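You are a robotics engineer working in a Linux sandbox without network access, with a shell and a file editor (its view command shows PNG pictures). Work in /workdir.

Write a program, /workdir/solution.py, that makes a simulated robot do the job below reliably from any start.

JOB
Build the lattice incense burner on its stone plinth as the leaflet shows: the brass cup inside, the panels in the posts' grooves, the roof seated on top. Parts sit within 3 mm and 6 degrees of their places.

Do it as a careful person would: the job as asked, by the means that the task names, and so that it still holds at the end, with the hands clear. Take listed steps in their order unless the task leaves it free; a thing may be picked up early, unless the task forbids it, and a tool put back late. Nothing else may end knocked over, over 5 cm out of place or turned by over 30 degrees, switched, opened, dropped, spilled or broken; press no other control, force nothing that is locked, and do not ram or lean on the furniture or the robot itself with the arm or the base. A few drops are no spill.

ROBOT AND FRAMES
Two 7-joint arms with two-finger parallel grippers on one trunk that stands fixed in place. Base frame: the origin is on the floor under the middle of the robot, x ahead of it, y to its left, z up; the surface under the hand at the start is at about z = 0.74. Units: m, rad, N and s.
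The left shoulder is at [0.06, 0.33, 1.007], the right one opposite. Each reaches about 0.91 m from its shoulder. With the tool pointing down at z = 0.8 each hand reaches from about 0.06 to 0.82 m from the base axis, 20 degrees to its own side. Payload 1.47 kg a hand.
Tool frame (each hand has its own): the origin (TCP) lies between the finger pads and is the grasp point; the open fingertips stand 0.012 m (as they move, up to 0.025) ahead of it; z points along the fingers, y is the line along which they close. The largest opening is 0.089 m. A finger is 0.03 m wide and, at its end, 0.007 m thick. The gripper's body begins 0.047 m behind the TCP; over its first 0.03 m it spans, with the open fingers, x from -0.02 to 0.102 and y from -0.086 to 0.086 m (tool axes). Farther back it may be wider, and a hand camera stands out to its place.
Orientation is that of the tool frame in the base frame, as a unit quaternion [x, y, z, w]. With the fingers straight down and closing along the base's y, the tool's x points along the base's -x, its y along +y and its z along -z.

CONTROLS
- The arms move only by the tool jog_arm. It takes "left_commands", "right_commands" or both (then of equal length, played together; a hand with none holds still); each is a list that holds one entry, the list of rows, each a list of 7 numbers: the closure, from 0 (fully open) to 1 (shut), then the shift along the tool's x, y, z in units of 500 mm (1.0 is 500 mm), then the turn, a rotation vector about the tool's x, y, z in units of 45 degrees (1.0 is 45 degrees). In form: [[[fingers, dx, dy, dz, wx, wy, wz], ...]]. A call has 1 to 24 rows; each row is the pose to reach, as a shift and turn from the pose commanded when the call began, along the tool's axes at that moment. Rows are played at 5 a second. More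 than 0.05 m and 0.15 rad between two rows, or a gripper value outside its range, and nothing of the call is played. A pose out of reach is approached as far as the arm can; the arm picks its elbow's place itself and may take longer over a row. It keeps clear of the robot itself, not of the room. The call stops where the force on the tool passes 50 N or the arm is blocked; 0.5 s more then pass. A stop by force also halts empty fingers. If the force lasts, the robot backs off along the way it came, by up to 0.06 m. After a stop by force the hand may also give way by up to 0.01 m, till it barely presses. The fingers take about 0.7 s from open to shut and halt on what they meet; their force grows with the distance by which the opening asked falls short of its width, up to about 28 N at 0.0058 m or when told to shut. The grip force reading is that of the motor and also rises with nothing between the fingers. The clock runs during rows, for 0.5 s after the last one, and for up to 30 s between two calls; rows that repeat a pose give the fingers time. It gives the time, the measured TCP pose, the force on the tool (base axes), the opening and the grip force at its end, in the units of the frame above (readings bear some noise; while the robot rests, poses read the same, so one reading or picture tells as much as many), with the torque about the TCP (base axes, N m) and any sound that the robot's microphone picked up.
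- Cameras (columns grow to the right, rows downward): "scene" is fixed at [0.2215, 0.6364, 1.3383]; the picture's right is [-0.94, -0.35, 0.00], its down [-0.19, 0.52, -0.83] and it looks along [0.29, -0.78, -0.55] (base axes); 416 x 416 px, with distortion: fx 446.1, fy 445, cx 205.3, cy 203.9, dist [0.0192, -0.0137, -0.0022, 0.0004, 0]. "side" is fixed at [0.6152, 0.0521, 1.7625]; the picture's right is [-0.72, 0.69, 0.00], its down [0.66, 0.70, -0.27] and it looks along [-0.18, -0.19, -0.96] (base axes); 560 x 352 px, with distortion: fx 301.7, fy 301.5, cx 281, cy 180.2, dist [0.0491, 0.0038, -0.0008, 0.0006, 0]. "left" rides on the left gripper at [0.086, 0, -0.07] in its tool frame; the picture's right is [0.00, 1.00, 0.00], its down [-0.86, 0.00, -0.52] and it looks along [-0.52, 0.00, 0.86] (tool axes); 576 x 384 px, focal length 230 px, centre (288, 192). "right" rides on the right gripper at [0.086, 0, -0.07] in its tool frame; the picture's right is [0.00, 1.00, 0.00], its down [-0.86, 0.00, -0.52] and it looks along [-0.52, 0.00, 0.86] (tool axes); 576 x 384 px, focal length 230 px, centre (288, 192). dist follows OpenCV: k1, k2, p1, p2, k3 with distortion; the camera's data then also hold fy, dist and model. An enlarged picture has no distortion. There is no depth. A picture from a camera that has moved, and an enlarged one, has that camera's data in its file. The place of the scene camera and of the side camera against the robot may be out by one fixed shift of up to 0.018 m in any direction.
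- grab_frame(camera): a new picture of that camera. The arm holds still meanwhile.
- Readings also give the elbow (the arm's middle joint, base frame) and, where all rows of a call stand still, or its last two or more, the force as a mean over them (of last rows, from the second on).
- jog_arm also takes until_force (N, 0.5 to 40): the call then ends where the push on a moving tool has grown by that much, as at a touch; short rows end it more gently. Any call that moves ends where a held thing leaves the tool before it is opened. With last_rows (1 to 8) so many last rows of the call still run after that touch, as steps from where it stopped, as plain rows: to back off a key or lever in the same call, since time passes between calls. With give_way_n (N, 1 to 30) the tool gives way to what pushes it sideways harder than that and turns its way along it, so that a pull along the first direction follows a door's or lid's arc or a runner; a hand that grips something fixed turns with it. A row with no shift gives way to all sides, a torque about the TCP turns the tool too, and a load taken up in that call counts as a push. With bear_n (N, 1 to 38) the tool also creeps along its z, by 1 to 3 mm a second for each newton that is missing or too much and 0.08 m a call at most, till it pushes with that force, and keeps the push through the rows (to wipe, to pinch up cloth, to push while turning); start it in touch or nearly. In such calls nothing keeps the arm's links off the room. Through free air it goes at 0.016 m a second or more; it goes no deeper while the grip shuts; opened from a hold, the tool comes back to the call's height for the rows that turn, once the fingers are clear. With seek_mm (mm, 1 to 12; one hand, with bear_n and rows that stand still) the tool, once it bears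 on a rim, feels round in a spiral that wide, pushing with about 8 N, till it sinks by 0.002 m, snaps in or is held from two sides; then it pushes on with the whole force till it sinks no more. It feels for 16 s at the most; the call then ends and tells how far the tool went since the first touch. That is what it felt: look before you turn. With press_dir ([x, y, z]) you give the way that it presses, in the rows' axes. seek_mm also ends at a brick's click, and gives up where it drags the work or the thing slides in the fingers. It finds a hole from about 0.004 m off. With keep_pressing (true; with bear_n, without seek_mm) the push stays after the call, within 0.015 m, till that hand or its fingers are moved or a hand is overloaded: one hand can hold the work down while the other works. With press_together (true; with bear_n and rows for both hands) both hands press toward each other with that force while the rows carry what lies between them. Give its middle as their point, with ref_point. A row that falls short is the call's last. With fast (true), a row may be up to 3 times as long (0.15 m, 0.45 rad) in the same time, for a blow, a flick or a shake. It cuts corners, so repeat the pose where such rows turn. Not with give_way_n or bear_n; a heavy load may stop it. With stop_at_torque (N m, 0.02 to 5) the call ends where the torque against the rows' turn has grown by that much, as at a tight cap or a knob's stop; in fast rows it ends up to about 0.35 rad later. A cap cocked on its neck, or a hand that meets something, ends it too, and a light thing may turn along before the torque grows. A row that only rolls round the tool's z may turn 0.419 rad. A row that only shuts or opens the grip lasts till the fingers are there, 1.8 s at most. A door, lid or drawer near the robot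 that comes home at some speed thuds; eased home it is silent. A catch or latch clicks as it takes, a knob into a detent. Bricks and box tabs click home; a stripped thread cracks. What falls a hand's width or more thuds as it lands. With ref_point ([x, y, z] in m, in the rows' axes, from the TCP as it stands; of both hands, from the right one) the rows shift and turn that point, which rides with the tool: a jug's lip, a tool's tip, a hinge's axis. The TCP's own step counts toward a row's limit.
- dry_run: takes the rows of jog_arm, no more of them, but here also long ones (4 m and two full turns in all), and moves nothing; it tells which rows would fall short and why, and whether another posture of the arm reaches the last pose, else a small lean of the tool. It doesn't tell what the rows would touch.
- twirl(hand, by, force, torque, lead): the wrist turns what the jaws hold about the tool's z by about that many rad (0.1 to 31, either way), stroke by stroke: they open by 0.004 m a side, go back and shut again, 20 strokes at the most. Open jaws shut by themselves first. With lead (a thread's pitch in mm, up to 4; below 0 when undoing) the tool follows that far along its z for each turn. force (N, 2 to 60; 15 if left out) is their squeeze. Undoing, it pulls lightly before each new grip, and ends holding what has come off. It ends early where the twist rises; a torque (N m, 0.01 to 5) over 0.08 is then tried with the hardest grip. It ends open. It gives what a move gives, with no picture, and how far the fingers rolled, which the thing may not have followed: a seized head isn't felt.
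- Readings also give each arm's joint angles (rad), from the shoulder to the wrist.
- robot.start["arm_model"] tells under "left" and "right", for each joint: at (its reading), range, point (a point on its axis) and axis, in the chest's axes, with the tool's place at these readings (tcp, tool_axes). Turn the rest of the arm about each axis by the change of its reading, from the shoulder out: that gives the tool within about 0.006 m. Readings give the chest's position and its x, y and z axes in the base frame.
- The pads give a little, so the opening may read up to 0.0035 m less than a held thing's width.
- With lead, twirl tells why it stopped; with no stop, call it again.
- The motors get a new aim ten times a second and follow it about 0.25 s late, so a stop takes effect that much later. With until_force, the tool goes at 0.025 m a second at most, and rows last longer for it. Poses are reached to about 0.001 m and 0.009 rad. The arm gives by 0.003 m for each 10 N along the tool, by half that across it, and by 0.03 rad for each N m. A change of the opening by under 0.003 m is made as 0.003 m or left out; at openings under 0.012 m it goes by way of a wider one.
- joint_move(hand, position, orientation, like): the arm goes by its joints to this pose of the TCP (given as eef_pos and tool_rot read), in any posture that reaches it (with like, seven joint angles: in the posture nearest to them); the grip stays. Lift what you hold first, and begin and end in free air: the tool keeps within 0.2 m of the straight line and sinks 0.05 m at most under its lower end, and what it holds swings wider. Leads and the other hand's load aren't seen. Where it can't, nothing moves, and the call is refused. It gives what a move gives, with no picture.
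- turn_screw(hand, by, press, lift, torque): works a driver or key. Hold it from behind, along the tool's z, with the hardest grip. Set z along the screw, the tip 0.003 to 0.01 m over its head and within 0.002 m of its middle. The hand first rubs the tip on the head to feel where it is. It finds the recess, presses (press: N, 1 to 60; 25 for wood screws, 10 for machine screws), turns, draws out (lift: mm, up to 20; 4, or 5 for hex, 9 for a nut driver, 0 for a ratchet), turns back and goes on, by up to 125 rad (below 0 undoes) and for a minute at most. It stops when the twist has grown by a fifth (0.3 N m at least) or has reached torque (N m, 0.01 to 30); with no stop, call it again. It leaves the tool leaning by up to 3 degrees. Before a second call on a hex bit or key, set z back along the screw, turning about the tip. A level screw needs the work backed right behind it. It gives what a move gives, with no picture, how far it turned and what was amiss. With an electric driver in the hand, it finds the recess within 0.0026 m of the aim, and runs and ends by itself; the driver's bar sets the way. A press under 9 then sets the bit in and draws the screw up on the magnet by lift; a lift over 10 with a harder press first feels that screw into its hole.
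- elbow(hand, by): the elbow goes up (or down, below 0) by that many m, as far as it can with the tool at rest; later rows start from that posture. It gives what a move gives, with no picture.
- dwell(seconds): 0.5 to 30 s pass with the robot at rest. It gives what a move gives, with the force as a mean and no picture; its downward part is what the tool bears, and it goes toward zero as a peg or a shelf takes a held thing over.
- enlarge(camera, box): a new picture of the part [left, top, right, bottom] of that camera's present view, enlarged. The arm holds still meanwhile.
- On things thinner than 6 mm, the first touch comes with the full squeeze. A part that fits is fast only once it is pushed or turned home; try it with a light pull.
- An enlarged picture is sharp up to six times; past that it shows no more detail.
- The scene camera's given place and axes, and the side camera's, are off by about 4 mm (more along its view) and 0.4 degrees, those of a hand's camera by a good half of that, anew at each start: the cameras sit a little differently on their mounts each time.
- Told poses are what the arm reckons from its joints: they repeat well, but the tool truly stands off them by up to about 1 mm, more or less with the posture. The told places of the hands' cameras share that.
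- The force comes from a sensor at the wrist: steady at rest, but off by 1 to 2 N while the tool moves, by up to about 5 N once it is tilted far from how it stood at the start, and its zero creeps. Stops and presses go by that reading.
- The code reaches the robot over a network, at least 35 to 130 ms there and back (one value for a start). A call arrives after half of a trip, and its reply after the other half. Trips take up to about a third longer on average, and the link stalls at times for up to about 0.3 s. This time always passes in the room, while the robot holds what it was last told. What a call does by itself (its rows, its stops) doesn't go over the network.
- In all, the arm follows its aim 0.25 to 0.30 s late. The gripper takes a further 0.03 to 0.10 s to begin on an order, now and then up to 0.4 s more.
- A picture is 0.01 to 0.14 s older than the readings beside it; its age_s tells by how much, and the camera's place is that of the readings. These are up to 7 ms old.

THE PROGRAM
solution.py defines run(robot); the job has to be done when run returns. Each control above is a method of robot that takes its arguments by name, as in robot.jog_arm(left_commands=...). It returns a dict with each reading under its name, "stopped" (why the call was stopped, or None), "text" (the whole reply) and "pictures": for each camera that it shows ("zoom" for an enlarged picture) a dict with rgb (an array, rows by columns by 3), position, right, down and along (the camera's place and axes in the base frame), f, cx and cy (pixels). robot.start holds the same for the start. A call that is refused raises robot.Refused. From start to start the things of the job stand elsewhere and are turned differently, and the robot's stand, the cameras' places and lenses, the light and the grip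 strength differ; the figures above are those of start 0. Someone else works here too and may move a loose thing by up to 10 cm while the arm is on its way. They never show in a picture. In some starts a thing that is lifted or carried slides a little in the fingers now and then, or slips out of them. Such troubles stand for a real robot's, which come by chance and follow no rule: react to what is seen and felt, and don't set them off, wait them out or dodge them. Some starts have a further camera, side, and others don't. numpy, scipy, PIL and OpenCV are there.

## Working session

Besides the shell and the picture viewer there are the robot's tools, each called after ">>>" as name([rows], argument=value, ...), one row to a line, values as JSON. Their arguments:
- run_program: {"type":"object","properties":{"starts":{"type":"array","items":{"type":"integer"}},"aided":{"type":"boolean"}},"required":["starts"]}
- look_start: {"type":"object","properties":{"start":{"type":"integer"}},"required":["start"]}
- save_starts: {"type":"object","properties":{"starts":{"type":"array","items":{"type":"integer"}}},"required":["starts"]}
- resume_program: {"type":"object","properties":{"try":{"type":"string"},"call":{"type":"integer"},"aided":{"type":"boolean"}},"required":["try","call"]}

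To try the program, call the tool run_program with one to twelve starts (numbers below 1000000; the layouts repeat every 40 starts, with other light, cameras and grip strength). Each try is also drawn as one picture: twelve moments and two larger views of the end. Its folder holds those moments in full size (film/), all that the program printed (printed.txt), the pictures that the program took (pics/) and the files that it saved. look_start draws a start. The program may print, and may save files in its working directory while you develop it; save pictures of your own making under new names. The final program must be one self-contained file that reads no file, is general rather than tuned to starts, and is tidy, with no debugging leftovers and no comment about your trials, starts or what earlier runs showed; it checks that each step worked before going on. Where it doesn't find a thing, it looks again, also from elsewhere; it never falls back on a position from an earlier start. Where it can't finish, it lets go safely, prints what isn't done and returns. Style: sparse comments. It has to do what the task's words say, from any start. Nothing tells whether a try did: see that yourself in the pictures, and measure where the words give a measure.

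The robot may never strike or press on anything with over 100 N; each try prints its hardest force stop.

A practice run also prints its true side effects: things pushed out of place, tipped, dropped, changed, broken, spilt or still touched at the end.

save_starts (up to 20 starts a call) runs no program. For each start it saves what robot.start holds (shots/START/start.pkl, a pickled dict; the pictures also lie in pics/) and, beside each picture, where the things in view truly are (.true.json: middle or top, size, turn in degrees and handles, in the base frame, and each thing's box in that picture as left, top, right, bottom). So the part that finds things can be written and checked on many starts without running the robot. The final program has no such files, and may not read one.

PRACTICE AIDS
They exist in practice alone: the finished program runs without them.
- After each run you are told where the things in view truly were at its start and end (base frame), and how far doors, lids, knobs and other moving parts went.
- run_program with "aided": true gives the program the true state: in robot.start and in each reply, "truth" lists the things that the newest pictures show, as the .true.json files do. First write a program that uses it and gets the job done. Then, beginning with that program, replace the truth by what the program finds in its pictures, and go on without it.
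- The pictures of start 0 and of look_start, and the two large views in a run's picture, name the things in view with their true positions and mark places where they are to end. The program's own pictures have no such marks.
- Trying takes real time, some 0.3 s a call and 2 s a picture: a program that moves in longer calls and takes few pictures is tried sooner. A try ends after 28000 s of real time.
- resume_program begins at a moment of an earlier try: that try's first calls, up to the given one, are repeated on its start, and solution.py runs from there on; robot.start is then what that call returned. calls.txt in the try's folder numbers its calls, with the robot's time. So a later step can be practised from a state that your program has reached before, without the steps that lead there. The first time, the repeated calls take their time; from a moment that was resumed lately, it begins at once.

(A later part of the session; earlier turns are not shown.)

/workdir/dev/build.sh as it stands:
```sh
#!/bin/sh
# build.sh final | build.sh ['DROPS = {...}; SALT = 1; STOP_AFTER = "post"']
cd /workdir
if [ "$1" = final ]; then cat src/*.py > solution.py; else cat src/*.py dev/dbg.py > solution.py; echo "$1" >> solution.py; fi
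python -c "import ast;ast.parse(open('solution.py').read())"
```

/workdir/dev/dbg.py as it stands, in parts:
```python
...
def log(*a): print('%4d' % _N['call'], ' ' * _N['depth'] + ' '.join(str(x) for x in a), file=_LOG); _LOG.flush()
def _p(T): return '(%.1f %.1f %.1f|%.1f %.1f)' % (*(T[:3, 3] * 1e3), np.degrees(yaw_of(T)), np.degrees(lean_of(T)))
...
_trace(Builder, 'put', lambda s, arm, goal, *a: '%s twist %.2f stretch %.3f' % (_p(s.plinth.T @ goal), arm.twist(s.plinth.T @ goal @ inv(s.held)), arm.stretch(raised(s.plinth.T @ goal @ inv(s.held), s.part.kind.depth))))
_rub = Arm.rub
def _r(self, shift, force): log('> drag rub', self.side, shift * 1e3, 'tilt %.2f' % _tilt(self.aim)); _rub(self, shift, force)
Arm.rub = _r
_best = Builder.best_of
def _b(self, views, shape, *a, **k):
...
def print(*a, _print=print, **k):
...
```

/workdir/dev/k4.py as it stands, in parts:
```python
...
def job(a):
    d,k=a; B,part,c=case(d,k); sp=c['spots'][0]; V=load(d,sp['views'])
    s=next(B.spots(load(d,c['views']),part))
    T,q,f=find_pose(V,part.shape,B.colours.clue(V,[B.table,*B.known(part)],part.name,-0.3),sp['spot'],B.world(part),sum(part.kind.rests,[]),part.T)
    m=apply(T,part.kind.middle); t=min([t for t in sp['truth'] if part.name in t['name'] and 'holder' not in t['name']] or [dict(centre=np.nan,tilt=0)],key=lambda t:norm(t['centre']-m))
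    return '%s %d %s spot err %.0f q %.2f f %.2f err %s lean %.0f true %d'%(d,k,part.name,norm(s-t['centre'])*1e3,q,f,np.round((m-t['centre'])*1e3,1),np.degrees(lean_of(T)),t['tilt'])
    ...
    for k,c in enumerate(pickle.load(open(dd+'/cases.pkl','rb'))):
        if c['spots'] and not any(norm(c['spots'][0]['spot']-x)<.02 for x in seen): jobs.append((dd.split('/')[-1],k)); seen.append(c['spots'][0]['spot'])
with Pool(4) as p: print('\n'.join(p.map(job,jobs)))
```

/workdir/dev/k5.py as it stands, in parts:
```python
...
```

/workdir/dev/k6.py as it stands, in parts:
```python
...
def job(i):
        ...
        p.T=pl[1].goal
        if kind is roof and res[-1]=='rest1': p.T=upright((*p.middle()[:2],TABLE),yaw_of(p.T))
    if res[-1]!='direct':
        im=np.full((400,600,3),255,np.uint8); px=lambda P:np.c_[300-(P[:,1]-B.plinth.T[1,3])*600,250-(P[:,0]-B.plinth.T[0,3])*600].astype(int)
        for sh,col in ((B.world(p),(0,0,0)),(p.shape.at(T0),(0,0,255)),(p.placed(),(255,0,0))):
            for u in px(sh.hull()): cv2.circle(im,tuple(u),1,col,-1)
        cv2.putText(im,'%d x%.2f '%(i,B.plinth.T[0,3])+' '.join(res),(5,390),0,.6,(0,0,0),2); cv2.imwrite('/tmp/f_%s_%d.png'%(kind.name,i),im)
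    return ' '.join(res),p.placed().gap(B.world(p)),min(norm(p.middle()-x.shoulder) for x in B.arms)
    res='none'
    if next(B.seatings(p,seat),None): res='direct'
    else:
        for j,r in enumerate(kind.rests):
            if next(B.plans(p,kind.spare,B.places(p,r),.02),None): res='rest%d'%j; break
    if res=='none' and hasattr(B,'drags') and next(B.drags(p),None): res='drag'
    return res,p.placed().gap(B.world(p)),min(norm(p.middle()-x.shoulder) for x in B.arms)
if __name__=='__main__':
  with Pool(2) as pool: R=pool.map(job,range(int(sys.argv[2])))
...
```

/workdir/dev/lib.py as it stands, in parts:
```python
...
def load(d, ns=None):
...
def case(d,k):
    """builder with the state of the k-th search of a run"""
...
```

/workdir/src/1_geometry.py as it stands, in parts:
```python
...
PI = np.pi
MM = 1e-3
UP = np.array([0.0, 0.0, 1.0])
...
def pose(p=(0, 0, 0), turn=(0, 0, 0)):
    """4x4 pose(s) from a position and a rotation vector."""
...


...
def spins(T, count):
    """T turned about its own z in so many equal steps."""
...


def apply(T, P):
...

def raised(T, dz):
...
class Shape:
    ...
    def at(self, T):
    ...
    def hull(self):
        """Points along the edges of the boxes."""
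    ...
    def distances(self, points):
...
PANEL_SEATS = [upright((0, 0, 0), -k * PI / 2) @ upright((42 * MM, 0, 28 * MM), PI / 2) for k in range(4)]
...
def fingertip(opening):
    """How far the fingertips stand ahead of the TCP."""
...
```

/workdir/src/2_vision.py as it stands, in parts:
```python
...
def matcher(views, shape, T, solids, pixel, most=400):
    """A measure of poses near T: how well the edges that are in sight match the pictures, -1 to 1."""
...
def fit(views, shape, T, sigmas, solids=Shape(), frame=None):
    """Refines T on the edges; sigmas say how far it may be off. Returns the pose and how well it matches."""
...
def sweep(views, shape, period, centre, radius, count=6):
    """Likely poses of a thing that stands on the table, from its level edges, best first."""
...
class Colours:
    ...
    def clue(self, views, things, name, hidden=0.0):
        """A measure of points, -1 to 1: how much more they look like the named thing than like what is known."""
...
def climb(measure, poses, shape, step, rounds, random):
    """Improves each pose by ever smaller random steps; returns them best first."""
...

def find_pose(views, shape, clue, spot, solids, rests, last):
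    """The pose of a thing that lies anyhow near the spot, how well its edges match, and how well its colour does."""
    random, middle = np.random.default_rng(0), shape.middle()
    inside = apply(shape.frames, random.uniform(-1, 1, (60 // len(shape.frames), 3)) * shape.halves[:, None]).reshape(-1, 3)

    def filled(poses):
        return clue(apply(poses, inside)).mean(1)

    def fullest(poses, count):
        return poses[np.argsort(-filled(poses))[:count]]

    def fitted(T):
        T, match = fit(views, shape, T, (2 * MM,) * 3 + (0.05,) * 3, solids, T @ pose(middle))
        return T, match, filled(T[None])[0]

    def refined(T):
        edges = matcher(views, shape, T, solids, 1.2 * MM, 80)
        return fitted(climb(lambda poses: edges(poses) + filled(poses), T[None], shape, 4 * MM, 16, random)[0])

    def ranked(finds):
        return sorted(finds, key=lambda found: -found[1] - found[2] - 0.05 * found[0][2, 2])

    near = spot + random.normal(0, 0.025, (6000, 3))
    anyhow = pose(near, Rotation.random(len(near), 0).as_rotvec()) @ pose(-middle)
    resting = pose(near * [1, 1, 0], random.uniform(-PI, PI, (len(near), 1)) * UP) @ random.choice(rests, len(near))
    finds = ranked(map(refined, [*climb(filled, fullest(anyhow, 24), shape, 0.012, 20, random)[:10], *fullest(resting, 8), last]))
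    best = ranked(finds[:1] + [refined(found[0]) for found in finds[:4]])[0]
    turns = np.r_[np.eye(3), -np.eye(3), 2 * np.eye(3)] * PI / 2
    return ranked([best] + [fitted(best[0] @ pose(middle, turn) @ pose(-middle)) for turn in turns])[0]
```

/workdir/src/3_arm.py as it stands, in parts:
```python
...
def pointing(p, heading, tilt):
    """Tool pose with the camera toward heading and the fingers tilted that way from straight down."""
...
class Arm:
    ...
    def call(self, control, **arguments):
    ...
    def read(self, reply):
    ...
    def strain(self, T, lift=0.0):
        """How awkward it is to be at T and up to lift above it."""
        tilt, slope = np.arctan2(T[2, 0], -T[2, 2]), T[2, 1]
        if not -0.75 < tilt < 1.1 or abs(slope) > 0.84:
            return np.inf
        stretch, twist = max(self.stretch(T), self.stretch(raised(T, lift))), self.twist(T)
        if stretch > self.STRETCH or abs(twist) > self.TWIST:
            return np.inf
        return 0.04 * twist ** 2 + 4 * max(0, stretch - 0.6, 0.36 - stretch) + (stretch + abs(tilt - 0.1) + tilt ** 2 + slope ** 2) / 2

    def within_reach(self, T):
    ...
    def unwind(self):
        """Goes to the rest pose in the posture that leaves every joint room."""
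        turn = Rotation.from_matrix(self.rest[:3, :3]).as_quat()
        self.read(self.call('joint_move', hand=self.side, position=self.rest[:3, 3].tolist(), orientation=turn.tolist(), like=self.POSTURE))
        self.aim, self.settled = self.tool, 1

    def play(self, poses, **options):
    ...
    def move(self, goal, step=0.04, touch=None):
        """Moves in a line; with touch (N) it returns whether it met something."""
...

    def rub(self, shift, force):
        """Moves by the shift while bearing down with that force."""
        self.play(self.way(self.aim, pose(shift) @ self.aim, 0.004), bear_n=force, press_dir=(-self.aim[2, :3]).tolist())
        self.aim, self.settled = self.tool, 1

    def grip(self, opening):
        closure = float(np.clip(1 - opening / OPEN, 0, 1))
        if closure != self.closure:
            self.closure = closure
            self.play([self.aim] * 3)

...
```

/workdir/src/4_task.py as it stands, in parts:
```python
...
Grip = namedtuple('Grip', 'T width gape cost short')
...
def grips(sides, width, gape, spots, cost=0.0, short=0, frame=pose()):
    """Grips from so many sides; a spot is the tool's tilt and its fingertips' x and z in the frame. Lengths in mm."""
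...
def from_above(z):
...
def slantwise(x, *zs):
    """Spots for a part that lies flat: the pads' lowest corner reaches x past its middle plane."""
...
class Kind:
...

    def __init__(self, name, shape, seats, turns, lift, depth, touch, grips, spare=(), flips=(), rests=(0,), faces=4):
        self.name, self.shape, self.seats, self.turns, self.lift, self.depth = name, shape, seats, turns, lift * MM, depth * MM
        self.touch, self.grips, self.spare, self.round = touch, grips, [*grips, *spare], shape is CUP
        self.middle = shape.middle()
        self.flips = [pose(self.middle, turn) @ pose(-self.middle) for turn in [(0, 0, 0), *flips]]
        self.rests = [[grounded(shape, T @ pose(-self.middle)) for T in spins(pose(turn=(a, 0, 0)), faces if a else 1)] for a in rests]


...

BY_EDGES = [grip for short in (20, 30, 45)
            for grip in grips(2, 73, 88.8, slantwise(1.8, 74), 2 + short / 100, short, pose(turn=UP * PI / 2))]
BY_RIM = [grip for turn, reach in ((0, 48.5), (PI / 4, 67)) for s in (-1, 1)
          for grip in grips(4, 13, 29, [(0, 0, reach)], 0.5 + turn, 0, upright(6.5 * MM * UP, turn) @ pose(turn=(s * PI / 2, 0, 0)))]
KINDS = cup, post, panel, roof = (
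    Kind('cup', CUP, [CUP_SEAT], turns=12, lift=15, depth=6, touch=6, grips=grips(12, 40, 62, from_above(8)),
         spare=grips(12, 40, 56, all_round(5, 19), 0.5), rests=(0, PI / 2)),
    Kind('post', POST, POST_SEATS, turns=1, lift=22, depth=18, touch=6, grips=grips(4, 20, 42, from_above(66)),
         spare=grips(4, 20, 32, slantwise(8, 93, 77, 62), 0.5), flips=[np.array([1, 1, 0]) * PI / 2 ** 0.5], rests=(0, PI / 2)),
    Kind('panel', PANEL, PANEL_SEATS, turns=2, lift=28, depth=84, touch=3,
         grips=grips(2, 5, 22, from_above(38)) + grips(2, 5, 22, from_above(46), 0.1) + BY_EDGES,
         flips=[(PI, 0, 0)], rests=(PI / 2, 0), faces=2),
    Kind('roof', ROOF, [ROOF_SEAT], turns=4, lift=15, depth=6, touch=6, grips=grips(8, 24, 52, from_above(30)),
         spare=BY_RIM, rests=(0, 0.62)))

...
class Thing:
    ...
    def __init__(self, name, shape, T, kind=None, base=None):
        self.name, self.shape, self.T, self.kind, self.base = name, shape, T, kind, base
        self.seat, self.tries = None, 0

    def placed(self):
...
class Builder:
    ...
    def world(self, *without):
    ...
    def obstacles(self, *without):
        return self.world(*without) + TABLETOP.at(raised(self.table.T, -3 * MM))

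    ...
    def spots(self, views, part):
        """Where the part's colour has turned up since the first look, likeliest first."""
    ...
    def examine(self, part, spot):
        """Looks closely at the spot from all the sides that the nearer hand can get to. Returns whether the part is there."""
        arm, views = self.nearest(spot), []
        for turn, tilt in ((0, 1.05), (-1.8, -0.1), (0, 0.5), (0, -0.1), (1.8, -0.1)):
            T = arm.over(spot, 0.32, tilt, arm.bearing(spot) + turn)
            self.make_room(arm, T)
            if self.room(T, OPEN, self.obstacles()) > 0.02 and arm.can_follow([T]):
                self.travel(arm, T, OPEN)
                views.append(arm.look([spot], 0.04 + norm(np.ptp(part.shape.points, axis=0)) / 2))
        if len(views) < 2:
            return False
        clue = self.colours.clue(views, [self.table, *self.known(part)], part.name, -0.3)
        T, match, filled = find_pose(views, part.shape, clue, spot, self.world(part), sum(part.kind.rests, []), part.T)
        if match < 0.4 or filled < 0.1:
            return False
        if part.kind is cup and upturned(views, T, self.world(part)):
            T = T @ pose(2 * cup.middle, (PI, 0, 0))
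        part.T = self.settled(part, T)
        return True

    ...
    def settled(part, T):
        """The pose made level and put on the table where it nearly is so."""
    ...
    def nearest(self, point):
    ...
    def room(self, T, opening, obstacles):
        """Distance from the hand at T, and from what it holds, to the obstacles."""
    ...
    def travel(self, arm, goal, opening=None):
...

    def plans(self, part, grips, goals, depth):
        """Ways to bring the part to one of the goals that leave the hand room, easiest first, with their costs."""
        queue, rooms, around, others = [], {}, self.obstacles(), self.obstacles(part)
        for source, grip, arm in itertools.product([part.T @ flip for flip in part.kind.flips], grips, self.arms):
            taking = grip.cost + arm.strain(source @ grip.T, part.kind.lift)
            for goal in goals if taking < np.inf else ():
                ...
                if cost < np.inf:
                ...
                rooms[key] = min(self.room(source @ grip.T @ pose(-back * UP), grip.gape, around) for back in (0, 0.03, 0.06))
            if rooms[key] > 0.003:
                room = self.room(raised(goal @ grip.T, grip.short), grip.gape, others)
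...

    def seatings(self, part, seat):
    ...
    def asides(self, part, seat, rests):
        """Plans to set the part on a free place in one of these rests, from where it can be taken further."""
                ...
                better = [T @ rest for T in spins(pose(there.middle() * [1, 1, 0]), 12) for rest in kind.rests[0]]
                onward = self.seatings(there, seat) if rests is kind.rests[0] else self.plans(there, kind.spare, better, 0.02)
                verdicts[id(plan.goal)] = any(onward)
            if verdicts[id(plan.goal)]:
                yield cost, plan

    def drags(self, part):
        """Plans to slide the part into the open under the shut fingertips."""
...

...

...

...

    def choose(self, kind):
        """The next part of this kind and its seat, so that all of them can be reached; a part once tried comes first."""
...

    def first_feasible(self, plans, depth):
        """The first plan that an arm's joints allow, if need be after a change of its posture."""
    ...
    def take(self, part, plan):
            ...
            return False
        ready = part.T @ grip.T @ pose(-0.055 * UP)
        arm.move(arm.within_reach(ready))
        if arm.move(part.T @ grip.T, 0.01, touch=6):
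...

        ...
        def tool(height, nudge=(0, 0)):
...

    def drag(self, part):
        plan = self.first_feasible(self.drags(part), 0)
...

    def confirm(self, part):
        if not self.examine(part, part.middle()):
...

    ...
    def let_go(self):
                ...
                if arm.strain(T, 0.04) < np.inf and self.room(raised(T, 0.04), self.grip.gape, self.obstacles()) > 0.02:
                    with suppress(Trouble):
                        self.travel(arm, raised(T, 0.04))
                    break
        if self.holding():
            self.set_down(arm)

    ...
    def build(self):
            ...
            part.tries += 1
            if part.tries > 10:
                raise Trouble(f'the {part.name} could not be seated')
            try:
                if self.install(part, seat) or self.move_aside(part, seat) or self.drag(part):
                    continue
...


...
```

View /tmp/m.png

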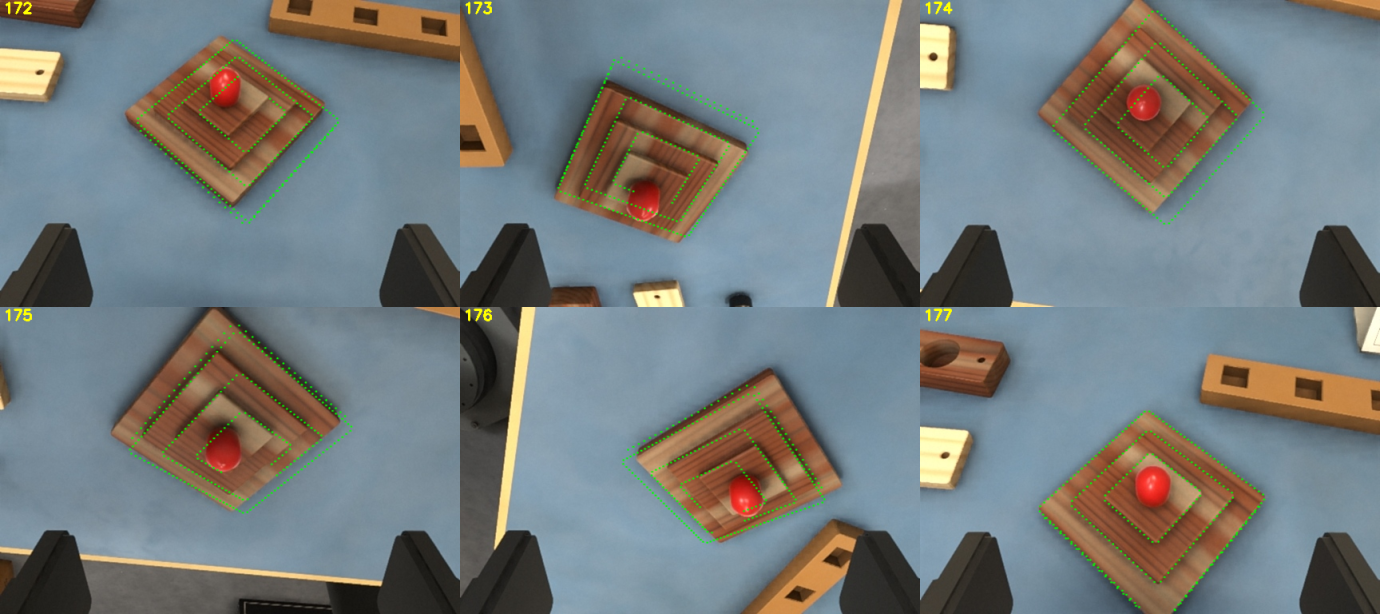

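```bash
cd /workdir; python - <<'E'
p='src/2_vision.py'; s=open(p).read()
old=s[s.index('def find_pose('):]
new='''def find_pose(views, shape, clue, spot, solids, last):
    """The pose of a thing that lies anyhow near the spot, how well its edges match, and how well its colour does."""
    random, middle = np.random.default_rng(0), shape.middle()
    inside = apply(shape.frames, random.uniform(-1, 1, (60 // len(shape.frames), 3)) * shape.halves[:, None]).reshape(-1, 3)

    def filled(poses):
        return clue(apply(poses, inside)).mean(1)

    def fitted(T):
        T, match = fit(views, shape, T, (2 * MM,) * 3 + (0.05,) * 3, solids, T @ pose(middle))
        return T, match, filled(T[None])[0]

    def refined(T):
        edges = matcher(views, shape, T, solids, 1.2 * MM, 80)
        return fitted(climb(lambda poses: edges(poses) + filled(poses), T[None], shape, 4 * MM, 16, random)[0])

    def ranked(finds):
        return sorted(finds, key=lambda found: -found[1] - found[2] - 0.05 * found[0][2, 2])

    anyhow = pose(spot + random.normal(0, 0.02, (4000, 3)), Rotation.random(4000, 0).as_rotvec()) @ pose(-middle)
    anyhow = climb(filled, anyhow[np.argsort(-filled(anyhow))[:24]], shape, 0.012, 20, random)
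    finds = ranked(map(refined, [*anyhow[:12], *sweep(views, shape, PI, spot, 0.14, 2), last]))
    best = ranked(finds[:1] + [refined(found[0]) for found in finds[:4]])[0]
    turns = np.r_[np.eye(3), -np.eye(3), 2 * np.eye(3)] * PI / 2
    return ranked([best] + [fitted(best[0] @ pose(middle, turn) @ pose(-middle)) for turn in turns])[0]
'''
s=s.replace(old,new); open(p,'w').write(s)
p='src/4_task.py'; s=open(p).read()
s=s.replace("self.world(part), sum(part.kind.rests, []), part.T)","self.world(part), part.T)")
open(p,'w').write(s)
p='dev/k4.py'; s=open(p).read()
s=s.replace("B.world(part),sum(part.kind.rests,[]),part.T)","B.world(part),part.T)").replace("if c['spots'] and not any(norm(c['spots'][0]['spot']-x)<.02 for x in seen)","if c['spots'] and (c['name']=='roof' or not any(norm(c['spots'][0]['spot']-x)<.02 for x in seen))").replace("Pool(4)","Pool(2)")
s=s.replace("    s=next(B.spots(load(d,c['views']),part))\n","    s=sp['spot']\n")
open(p,'w').write(s)
E
time python dev/k4.py 023_start22 023_start27 024
```

```text
023_start22 0 cup spot err 4 q 0.91 f 0.77 err [0.6 0.4 0.2] lean 1 true 0
023_start22 1 cup spot err 2 q 0.84 f 0.87 err [ 0.2 -0.2 -0.7] lean 59 true 60
023_start22 2 post spot err 16 q 0.74 f 0.94 err [ 0.1 -0.5 -1.4] lean 90 true 90
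023_start22 3 post spot err 1 q 0.82 f 0.95 err [ 0.  -0.6 -1.4] lean 90 true 90
023_start22 4 post spot err 1 q 0.82 f 0.91 err [-0.   1.4  0.5] lean 0 true 0
023_start22 5 post spot err 3 q 0.70 f 0.88 err [ 0.2  0.1 -0.8] lean 0 true 0
023_start22 6 panel spot err 13 q 0.74 f 0.58 err [-0.3 -0.7 -1.3] lean 3 true 3
023_start22 7 roof spot err 53 q 0.78 f 0.76 err [-0.6 -0.5 -1.1] lean 0 true 0
023_start22 8 roof spot err 41 q 0.82 f 0.72 err [-0.3 -0.5 -1.5] lean 0 true 0
023_start22 9 roof spot err 46 q 0.77 f 0.88 err [-0.7 -0.3 -0.5] lean 0 true 0
023_start22 10 roof spot err 110 q 0.82 f 0.38 err [-0.1 -1.  -0.9] lean 1 true 0
023_start27 0 cup spot err 6 q 0.79 f 0.86 err [-0.1 -1.8 -1.7] lean 2 true 0
023_start27 1 post spot err 12 q 0.66 f 0.83 err [-0.5 -1.  -0.6] lean 0 true 0
023_start27 2 post spot err 7 q 0.67 f 0.94 err [-1.  -1.  -0.7] lean 1 true 0
023_start27 3 panel spot err 25 q 0.65 f 0.53 err [-0.7 -0.6  0.9] lean 58 true 58
023_start27 4 panel spot err 47 q 0.73 f 0.56 err [-1.  -0.1  1.4] lean 58 true 58
024_start20 0 cup spot err 12 q 0.85 f 0.92 err [ 0.9 -1.1 -1.4] lean 178 true 0
024_start32 0 panel spot err 23 q 0.80 f 0.60 err [-0.6  0.5  0.1] lean 112 true 68
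024_start32 1 panel spot err 78 q 0.83 f 0.59 err [-0.8  0.8  0.2] lean 112 true 68
024_start32 7 panel spot err 80 q 0.86 f 0.79 err [-0.3 -0.1  0.6] lean 90 true 90
024_start32 8 panel spot err 1 q 0.84 f 0.87 err [-0.3  0.9  0.3] lean 90 true 90
024_start35 0 roof spot err 49 q 0.75 f 0.89 err [-0.5 -0.5 -0.4] lean 0 true 0
024_start35 1 roof spot err 46 q 0.71 f 0.81 err [-0.9  0.  -1.3] lean 1 true 0
real	1m15.830s
user	2m18.413s
sys	0m3.721s
```

```bash
cd /workdir; python - <<'E'
p='src/4_task.py'; s=open(p).read()
a=s.index('    def drags(self, part):'); b=s.index('    def choose(self, kind):')
s=s[:a]+'''    def pushes(self, part):
        """Plans to push the part into the open with the shut fingertips."""
        middle, others, (low, high) = part.middle(), self.world(part), self.area
        spans = 0.35 * np.diag(np.ptp(part.shape.hull(), axis=0))
        contacts = apply(part.T, part.kind.middle + np.r_[0 * spans[:1], spans, -spans]) - MM * UP
        shares = (0.15, 0.3, 0.5, 0.75, 1)

        def gap(shift):
            return part.shape.at(pose(shift + 3 * MM * UP) @ part.T).gap(others, 0.05)

        def promise(shift):
            end = middle + shift
            return gap(shift) - 0.3 * norm(end - self.nearest(end).shoulder) - norm(end[:2] - np.clip(end[:2], low, high))

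        def starts(way):
            for contact in contacts:
                behind = contact - np.outer(np.arange(0, 0.13, 0.002), way)
                clear = np.min([part.placed().distances(behind + z * UP) for z in np.arange(0, 0.04, 0.01)], axis=0) > 0.006
                for tip, heading, tilt in itertools.product(behind[clear][:11:5], np.arange(12) * PI / 6, (0.1, 0.5, 0.9)):
                    T = inv(part.T) @ pointing(tip, heading, tilt) @ pose((0.0155, 0, -fingertip(0)))
                    yield Grip(T, 0, 0, 10 * norm(tip - contact) + 20 * abs(np.cross(contact - middle, way)[2]), 0)

        shifts = [length * T[:3, 0] for length in (0.05, 0.09) for T in spins(pose(), 24)]
        for shift in sorted((s for s in shifts if min(gap(share * s) for share in shares) > 0.5 * MM), key=promise)[::-1]:
            for cost, plan in itertools.islice(self.plans(part, list(starts(shift / norm(shift))), [pose(shift) @ part.T], 0, 1), 6):
                if all(self.room(pose(share * shift) @ part.T @ plan.grip.T, 0, others) > 2 * MM for share in shares):
                    yield cost, plan

'''+s[b:]
a=s.index('    def drag(self, part):'); b=s.index('    def confirm(self')
s=s[:a]+'''    def push(self, part):
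        plan = self.first_feasible(self.pushes(part), 0)
        if plan:
            arm, start = plan.arm, part.T @ plan.grip.T
            part.tried.append(start)
            self.travel(arm, arm.within_reach(start @ pose(-0.05 * UP)), 0)
            if not arm.move(start, 0.01, touch=5) or norm(arm.tool[:3, 3] - start[:3, 3]) < 3 * MM:
                arm.move(pose(plan.goal[:3, 3] - part.T[:3, 3]) @ arm.aim, 0.01, touch=8)
                part.T = arm.tool @ inv(plan.grip.T)
            arm.move(arm.within_reach(arm.aim @ pose(-0.05 * UP)), 0.02)
            self.confirm(part)
        return bool(plan)

'''+s[b:]
s=s.replace("self.drag(part)","self.push(part)")
s=s.replace('''    def plans(self, part, grips, goals, depth):''','''    def plans(self, part, grips, goals, depth, flips=None):''')
s=s.replace("for flip in part.kind.flips], grips, self.arms):\n            taking = grip.cost + arm.strain(source @ grip.T, part.kind.lift)",
"for flip in part.kind.flips[:flips]], grips, self.arms):\n            repeats = sum(np.abs(source @ grip.T - T).max() < 0.02 for T in part.tried)\n            taking = grip.cost + repeats + arm.strain(source @ grip.T, part.kind.lift)")
s=s.replace("if rooms[key] > 0.003:","if rooms[key] > 1.5 * MM:").replace("raised(self.table.T, -3 * MM)","raised(self.table.T, -1.5 * MM)")
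s=s.replace("self.seat, self.tries = None, 0","self.seat, self.tries, self.tried = None, 0, []")
s=s.replace('''        ready = part.T @ grip.T @ pose(-0.055 * UP)
''','''        part.tried.append(part.T @ grip.T)
        ready = part.T @ grip.T @ pose(-0.055 * UP)
''')
s=s.replace("if part.tries > 10:","if part.tries > 15:")
open(p,'w').write(s)
p='src/3_arm.py'; s=open(p).read()
a=s.index('    def rub(self'); b=s.index('    def grip(self')
s=s[:a]+s[b:]
s=s.replace('''        self.read(self.call('joint_move', hand=self.side, position=self.rest[:3, 3].tolist(), orientation=turn.tolist(), like=self.POSTURE))
        self.aim, self.settled = self.tool, 1
''','''        with suppress(Trouble):
            self.read(self.call('joint_move', hand=self.side, position=self.rest[:3, 3].tolist(), orientation=turn.tolist(), like=self.POSTURE))
        self.aim, self.settled = self.tool, 1
''')
open(p,'w').write(s)
p='dev/dbg.py'; s=open(p).read()
a=s.index('_rub = Arm.rub'); b=s.index('_best = Builder.best_of')
s=s[:a]+'''_ff = Builder.first_feasible
def _f(self, plans, depth):
    t0 = _time.process_time(); p = _ff(self, plans, depth)
    if p and p.grip.width == 0: log('> drag push', p.arm.side, (p.goal - p.source)[:3, 3] * 1e3, 'from', _p(p.source @ p.grip.T), 'cost %.2f %.0fs' % (p.grip.cost, _time.process_time() - t0))
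    return p
Builder.first_feasible = _f
'''+s[b:]
open(p,'w').write(s)
p='dev/k6.py'; s=open(p).read()
s=s.replace("B.drags","B.pushes"); a=s.index("    res='none'\n"); b=s.index("if __name__"); s=s[:a]+s[b:]
open(p,'w').write(s)
E
rm -f /tmp/f_*; time python dev/k6.py post 40; time python dev/k6.py panel 30; python - <<'E'
exec(open('/workdir/dev/lib.py').read())
for d,k in (('024_start32',0),('023_start27',4)):
    B,part,c=case(d,k); part.T=B.settled(part,c['spots'][-1]['found'][0]); t0=time.time()
    print(d,[bool(next(B.asides(part,PANEL_SEATS[1],r),None)) for r in part.kind.rests],time.time()-t0)
    p=next(B.pushes(part),None); print(p and ((p[1].goal-part.T)[:3,3], part.T@p[1].grip.T),time.time()-t0)
E
```

```text
post Counter({'rest0 direct': 21, 'rest1 rest0 direct': 6, 'none': 4, 'drag drag rest0 direct': 3, 'drag drag drag drag drag drag': 3, 'drag rest0 direct': 3})
[(11, 666), (1, 701), (7, 719), (26, 917)]
panel Counter({'direct': 25, 'rest0 direct': 3, 'drag direct': 1, 'drag rest0 direct': 1})
[]
024_start32 [True, False] 0.9766042232513428
(array([ 0.  , -0.05,  0.  ]), array([[ 0.   ,  1.   ,  0.   ,  0.648],
       [ 0.622, -0.   ,  0.783,  0.015],
       [ 0.783,  0.   , -0.622,  0.799],
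       [ 0.   ,  0.   ,  0.   ,  1.   ]])) 30.31655979156494
023_start27 [False, False] 0.287825345993042
None 0.3492555618286133
real	1m4.363s
user	1m57.902s
sys	0m1.097s

real	0m4.410s
user	0m7.519s
sys	0m0.477s
```

```bash
cd /workdir; python - <<'E'
import cv2,glob,numpy as np
I=[cv2.imread(f) for f in sorted(glob.glob('/tmp/f_post*'))]
while len(I)%3: I.append(0*I[0]+255)
cv2.imwrite('/tmp/m.png',cv2.resize(np.vstack([np.hstack(I[i:i+3]) for i in range(0,len(I),3)]),None,fx=.8,fy=.8,interpolation=cv2.INTER_AREA))
E
```

```text
(no output)
```

View /tmp/m.png

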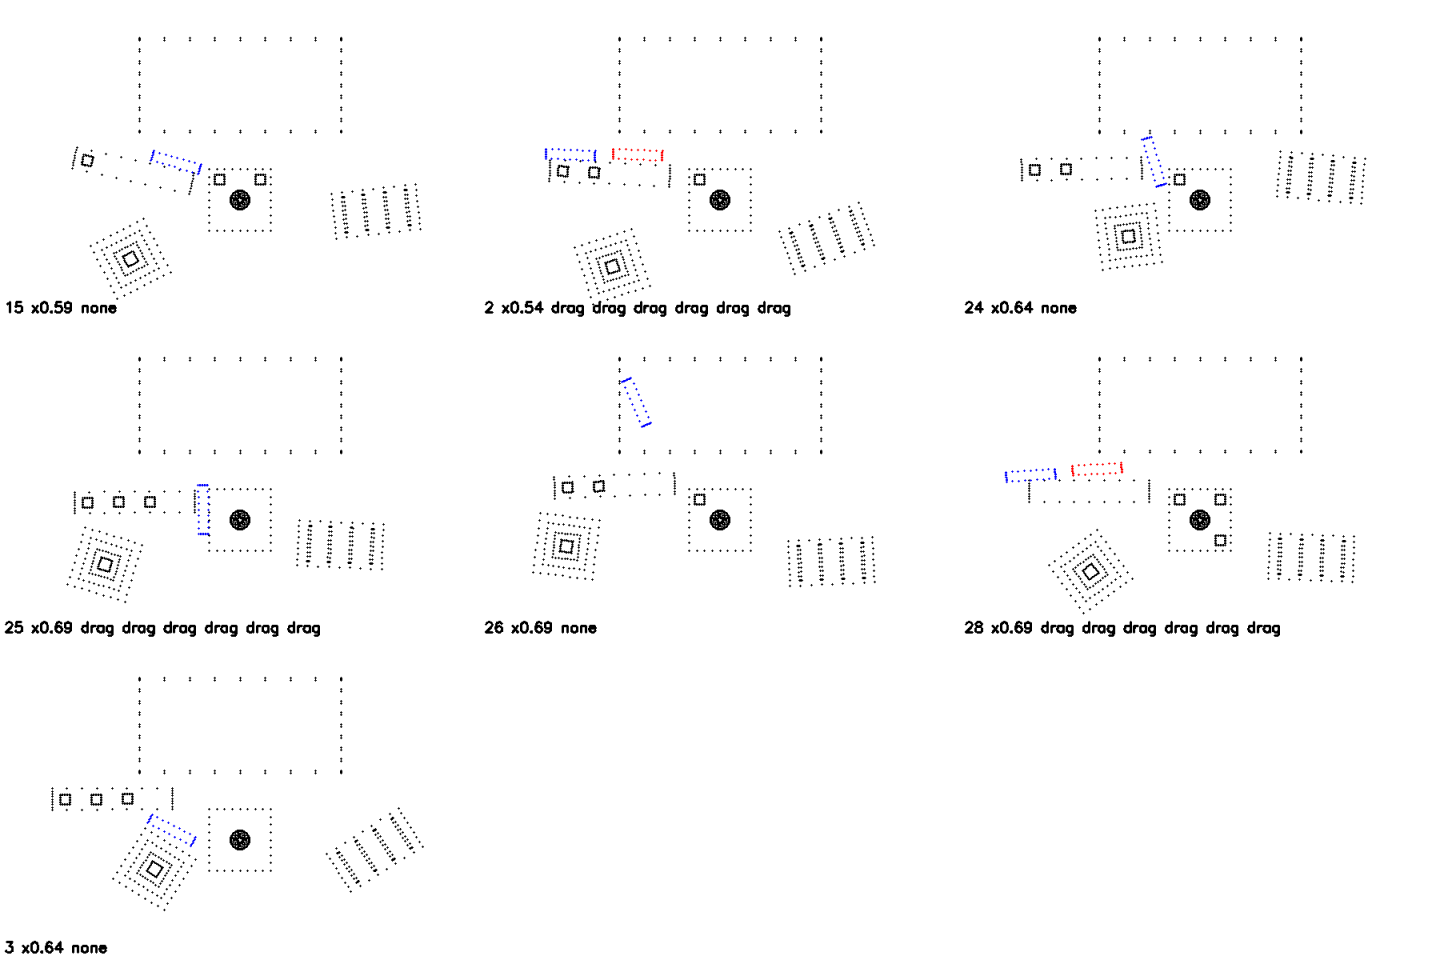

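```bash
cd /workdir; python - <<'E'
p='src/4_task.py'; s=open(p).read()
s=s.replace('''                clear = np.min([part.placed().distances(behind + z * UP) for z in np.arange(0, 0.04, 0.01)], axis=0) > 0.006
                for tip, heading, tilt in itertools.product(behind[clear][:11:5], np.arange(12) * PI / 6, (0.1, 0.5, 0.9)):
''','''                tips = behind[np.min([part.placed().distances(behind + z * UP) for z in (0, 0.01, 0.02, 0.03)], axis=0) > 0.006][:11:5]
                for tip, heading, tilt in itertools.product(tips[others.distances(tips) > 0.008], np.arange(12) * PI / 6, (0.1, 0.5, 0.9)):
''')
s=s.replace("spare=grips(4, 20, 32, slantwise(8, 93, 77, 62), 0.5), flips=","spare=grips(4, 20, 32, slantwise(8, 93, 77, 62), 0.5) + grips(4, 20, 27, slantwise(-2, 93, 77, 62), 1.2),\n         flips=")
s=s.replace("grips(2, 5, 22, from_above(46), 0.1) + BY_EDGES","grips(2, 5, 22, from_above(46), 0.1) + grips(2, 5, 14, from_above(60), 1) + BY_EDGES")
open(p,'w').write(s)
p='src/3_arm.py'; s=open(p).read()
s=s.replace("abs(slope) > 0.84","abs(slope) > 0.93")
open(p,'w').write(s)
E
rm -f /tmp/f_*; time python dev/k6.py post 40;  python - <<'E'
exec(open('/workdir/dev/lib.py').read())
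for d,k in (('023_start27',4),):
    B,part,c=case(d,k); part.T=B.settled(part,c['spots'][-1]['found'][0]); t0=time.time()
    print(d,[bool(next(B.seatings(part,s),None)) for s in PANEL_SEATS],[bool(next(B.asides(part,PANEL_SEATS[1],r),None)) for r in part.kind.rests],time.time()-t0)
E
python dev/k5.py 023_start27 4;  python dev/show.py 023_start27 3 0.8 146 147 148 149 150 151
```

```text
post Counter({'rest0 direct': 27, 'drag drag rest0 direct': 3, 'drag drag drag drag drag drag': 3, 'rest1 rest0 direct': 3, 'none': 3, 'drag rest0 direct': 1})
[(1, 701), (7, 719), (26, 917)]
023_start27 [False, False, False, False] [False, False] 0.4975311756134033
[[ 0.175 -0.544  0.821  0.621]
 [ 0.78   0.585  0.222  0.04 ]
 [-0.601  0.601  0.527  0.797]
 [ 0.     0.     0.     1.   ]] (array([ 0.487, -0.261]), array([0.783, 0.438]))
[]
48 0
72 0
real	0m51.249s
user	1m37.881s
sys	0m0.920s
```

View /tmp/m.png

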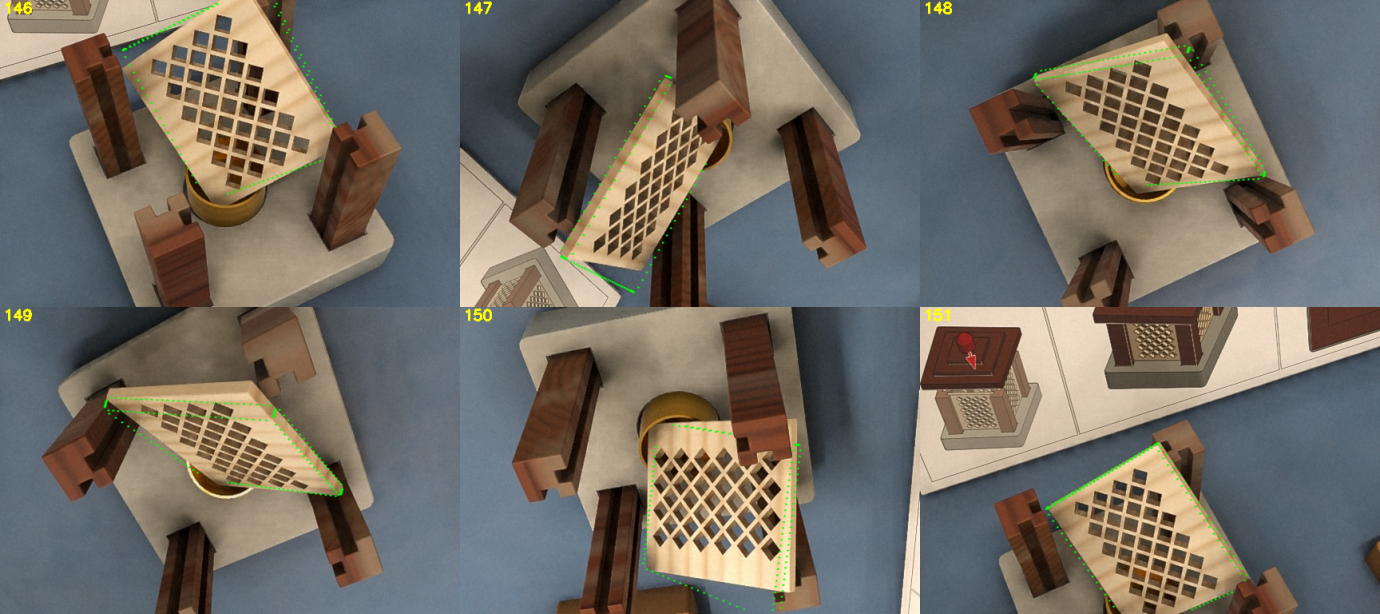

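```bash
cd /workdir; python - <<'E'
p='src/4_task.py'; s=open(p).read()
s=s.replace(" + grips(2, 5, 14, from_above(60), 1) + BY_EDGES"," + BY_CORNERS + BY_EDGES")
s=s.replace('''BY_RIM =''','''BY_CORNERS = [grip for x, short in ((0, 0), (-21, 35), (21, 35))
              for grip in grips(2, 5, 16, [(t, x + 6 * np.sin(t), 64) for t in np.arange(-0.7, 1.15, 0.15)], 1 + short / 50, short)]
BY_RIM =''')
open(p,'w').write(s)
E
python - <<'E'
exec(open('/workdir/dev/lib.py').read())
for d,k in (('023_start27',4),):
    B,part,c=case(d,k); part.T=B.settled(part,c['spots'][-1]['found'][0]); t0=time.time()
    print(d,[next(B.seatings(part,s),[None])[0] for s in PANEL_SEATS],[bool(next(B.asides(part,PANEL_SEATS[1],r),None)) for r in part.kind.rests],time.time()-t0)
E
python dev/k5.py 023_start27 4
```

```text
023_start27 [None, None, None, None] [False, False] 0.5429017543792725
[[ 0.175 -0.544  0.821  0.621]
 [ 0.78   0.585  0.222  0.04 ]
 [-0.601  0.601  0.527  0.797]
 [ 0.     0.     0.     1.   ]] (array([ 0.487, -0.261]), array([0.783, 0.438]))
[]
48 0
72 0
```

```bash
cd /workdir; python - <<'E'
p='src/4_task.py'; s=open(p).read()
a=s.index('BY_CORNERS = '); b=s.index('BY_RIM =')
s=s[:a]+'''BY_MARGIN = [grip for x, z, short in ((0, 64, 0), (-21, 64, 35), (21, 64, 35), (-21, 44, 55), (21, 44, 55))
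             for grip in grips(2, 5, 16, [(t, x + 6 * np.sin(t), z) for t in np.arange(-0.7, 1.15, 0.15)], 1 + short / 30, short)]
'''+s[b:]
s=s.replace('BY_CORNERS','BY_MARGIN')
open(p,'w').write(s)
E
python - <<'E'
exec(open('/workdir/dev/lib.py').read())
for d,k in (('023_start27',4),):
    B,part,c=case(d,k); part.T=B.settled(part,c['spots'][-1]['found'][0]); t0=time.time()
    print(d,[next(B.seatings(part,s),[None])[0] for s in PANEL_SEATS],[bool(next(B.asides(part,PANEL_SEATS[1],r),None)) for r in part.kind.rests],time.time()-t0)
    around=B.obstacles(); out=[]
    for t in np.arange(-3.1,3.15,.15):
      for x in np.arange(-30,31,6):
        for z in np.arange(5,80,6):
          for g in grips(2,5,16,[(t,x,z)]):
            T=part.T@g.T
            if T[2,2]<-.3 and min(a.strain(T) for a in B.arms)<9:
                r=B.room(T,g.gape,around)
                if r>.001: out.append((r*1e3,t,x,z,np.arctan2(T[2,0],-T[2,2]),T[2,1]))
    print(np.array(sorted(out)[::-1][:25]))
E
python dev/k5.py 023_start27 4
```

```text
023_start27 [None, None, None, None] [False, False] 0.5893380641937256
[[  5.5     0.95  -30.     23.      0.099  -0.601]
 [  5.5     1.55  -30.     35.      0.699  -0.601]
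 [  5.5     1.55  -24.     35.      0.699  -0.601]
 [  5.5     1.25  -12.     23.      0.399  -0.601]
 [  5.5     1.25  -18.     23.      0.399  -0.601]
 [  5.5     1.25  -30.     23.      0.399  -0.601]
 [  5.5     1.1   -30.     29.      0.249  -0.601]
 [  5.5     1.25  -24.     29.      0.399  -0.601]
 [  5.5     1.25  -24.     23.      0.399  -0.601]
 [  5.5     1.25  -30.     29.      0.399  -0.601]
 [  5.5     1.55  -30.     29.      0.699  -0.601]
 [  5.5     1.1   -24.     23.      0.249  -0.601]
 [  5.5     1.4   -30.     29.      0.549  -0.601]
 [  5.5     1.4   -30.     35.      0.549  -0.601]
 [  5.5     1.4   -12.     29.      0.549  -0.601]
 [  5.5     1.4   -18.     29.      0.549  -0.601]
 [  5.5     1.4   -24.     29.      0.549  -0.601]
 [  5.5     1.1   -30.     23.      0.249  -0.601]
 [  5.42    1.4   -30.     23.      0.549  -0.601]
 [  5.346   1.4   -24.     35.      0.549  -0.601]
 [  5.087   1.25  -18.     29.      0.399  -0.601]
 [  4.804   1.55  -18.     35.      0.699  -0.601]
 [  4.675   1.1   -18.     17.      0.249  -0.601]
 [  4.457   1.4   -18.     35.      0.549  -0.601]
 [  4.441   1.25  -30.     35.      0.399  -0.601]]
[[ 0.175 -0.544  0.821  0.621]
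 [ 0.78   0.585  0.222  0.04 ]
 [-0.601  0.601  0.527  0.797]
 [ 0.     0.     0.     1.   ]] (array([ 0.487, -0.261]), array([0.783, 0.438]))
[]
48 0
72 0
```

```bash
cd /workdir; python - <<'E'
p='src/4_task.py'; s=open(p).read()
s=s.replace(", (-21, 44, 55), (21, 44, 55))",")")
s=s.replace('''BY_RIM =''','''BY_SIDES = grips(2, 5, 16, [(s * t, -s * 18, z) for s in (-1, 1) for t in np.arange(0.5, 1.6, 0.15) for z in range(20, 70, 8)], 3)
BY_RIM =''')
s=s.replace("flips=[(PI, 0, 0)], rests=(PI / 2, 0), faces=2),","spare=BY_SIDES, flips=[(PI, 0, 0)], rests=(FLAT, STANDING, (0, PI / 2, 0)), faces=2),")
s=s.replace("rests=(0, PI / 2))","rests=(STANDING, FLAT))").replace("rests=(0, 0.62)))","rests=(STANDING, (0.62, 0, 0))))")
s=s.replace("flips=(), rests=(0,), faces=4):","flips=(), rests=(), faces=4):")
s=s.replace("spins(pose(turn=(a, 0, 0)), faces if a else 1)] for a in rests]","spins(pose(turn=turn), faces if any(turn) else 1)]\n                      for turn in rests]")
s=s.replace("BY_EDGES = [","STANDING, FLAT = (0, 0, 0), (PI / 2, 0, 0)\nBY_EDGES = [")
s=s.replace('''                onward = self.seatings(there, seat) if rests is kind.rests[0] else self.plans(there, kind.spare, better, 0.02)
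                verdicts[id(plan.goal)] = any(onward)
''','''                onward = self.plans(there, kind.spare, [] if rests is kind.rests[0] else better, 0.02)
                verdicts[id(plan.goal)] = any(self.seatings(there, seat)) or any(onward)
''')
open(p,'w').write(s)
E
python - <<'E'
exec(open('/workdir/dev/lib.py').read())
print([(k.name,len(k.grips),len(k.spare)) for k in KINDS])
for d,k in (('023_start27',4),):
    B,part,c=case(d,k); part.T=B.settled(part,c['spots'][-1]['found'][0]); t0=time.time()
    print(d,[next(B.seatings(part,s),[None])[0] for s in PANEL_SEATS],[next(B.asides(part,PANEL_SEATS[1],r),[None])[0] for r in part.kind.rests],time.time()-t0)
E
cat dev/t3.py | head -30
```

```text
[('cup', 180, 924), ('post', 60, 492), ('panel', 246, 470), ('roof', 120, 136)]
023_start27 [None, None, None, None] [None, None, np.float64(4.459125561512048)] 1.3174734115600586
exec(open('/workdir/dev/lib.py').read())
sys.path.insert(0,'dev'); from layouts import layout
class Fake: pass
def make(s):
    r=Fake(); r.start=pickle.load(open(f'shots/{s}/start.pkl','rb')); B=Builder(r)
    C,posts,panels,c,ro=layout(s); B.plinth=Thing('plinth',PLINTH,upright((*C,.74)))
    for k,L in zip(KINDS,([c],posts,panels,[ro])):
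        B.parts+=[Thing(k.name,k.shape,upright((*t['centre'][:2],t['foot_top_z'][0]),np.radians(t['yaw'])),k) for t in L]
    B.things=[B.plinth]+B.parts+[Thing('leaflet',LEAFLET,upright((C[0]+.117,C[1],.74)))]
    return B
if __name__=='__main__':
  for s in range(40):
    B=make(s); out=[]; t0=time.time()
    for k in KINDS:
        for _ in k.seats:
            if not any(p.kind is k and p.base is None for p in B.parts): out.append('?'); continue
            p,seat=B.choose(k)
            c,pl=next(B.seatings(p,seat),(9,None))
            out.append('XXXXX' if pl is None else '%s%.2f%s'%(pl.arm.side[0],np.arctan2(pl.grip.T[2,0],-pl.grip.T[2,2]),'E' if pl.grip.short else ''))
            p.seat=seat; p.T=B.plinth.T@seat; p.base=B.plinth
    if any(o=='XXXXX' or 'E' in o or not -.01<float(o[1:] or 0)<.35 for o in out): print(s,' '.join(out),'%.1f'%(time.time()-t0))
```

```bash
cd /workdir; dev/build.sh 'DROPS.update(cup=1,post=4,panel=4,roof=1); SALT=1'
```

```text
(no output)
```

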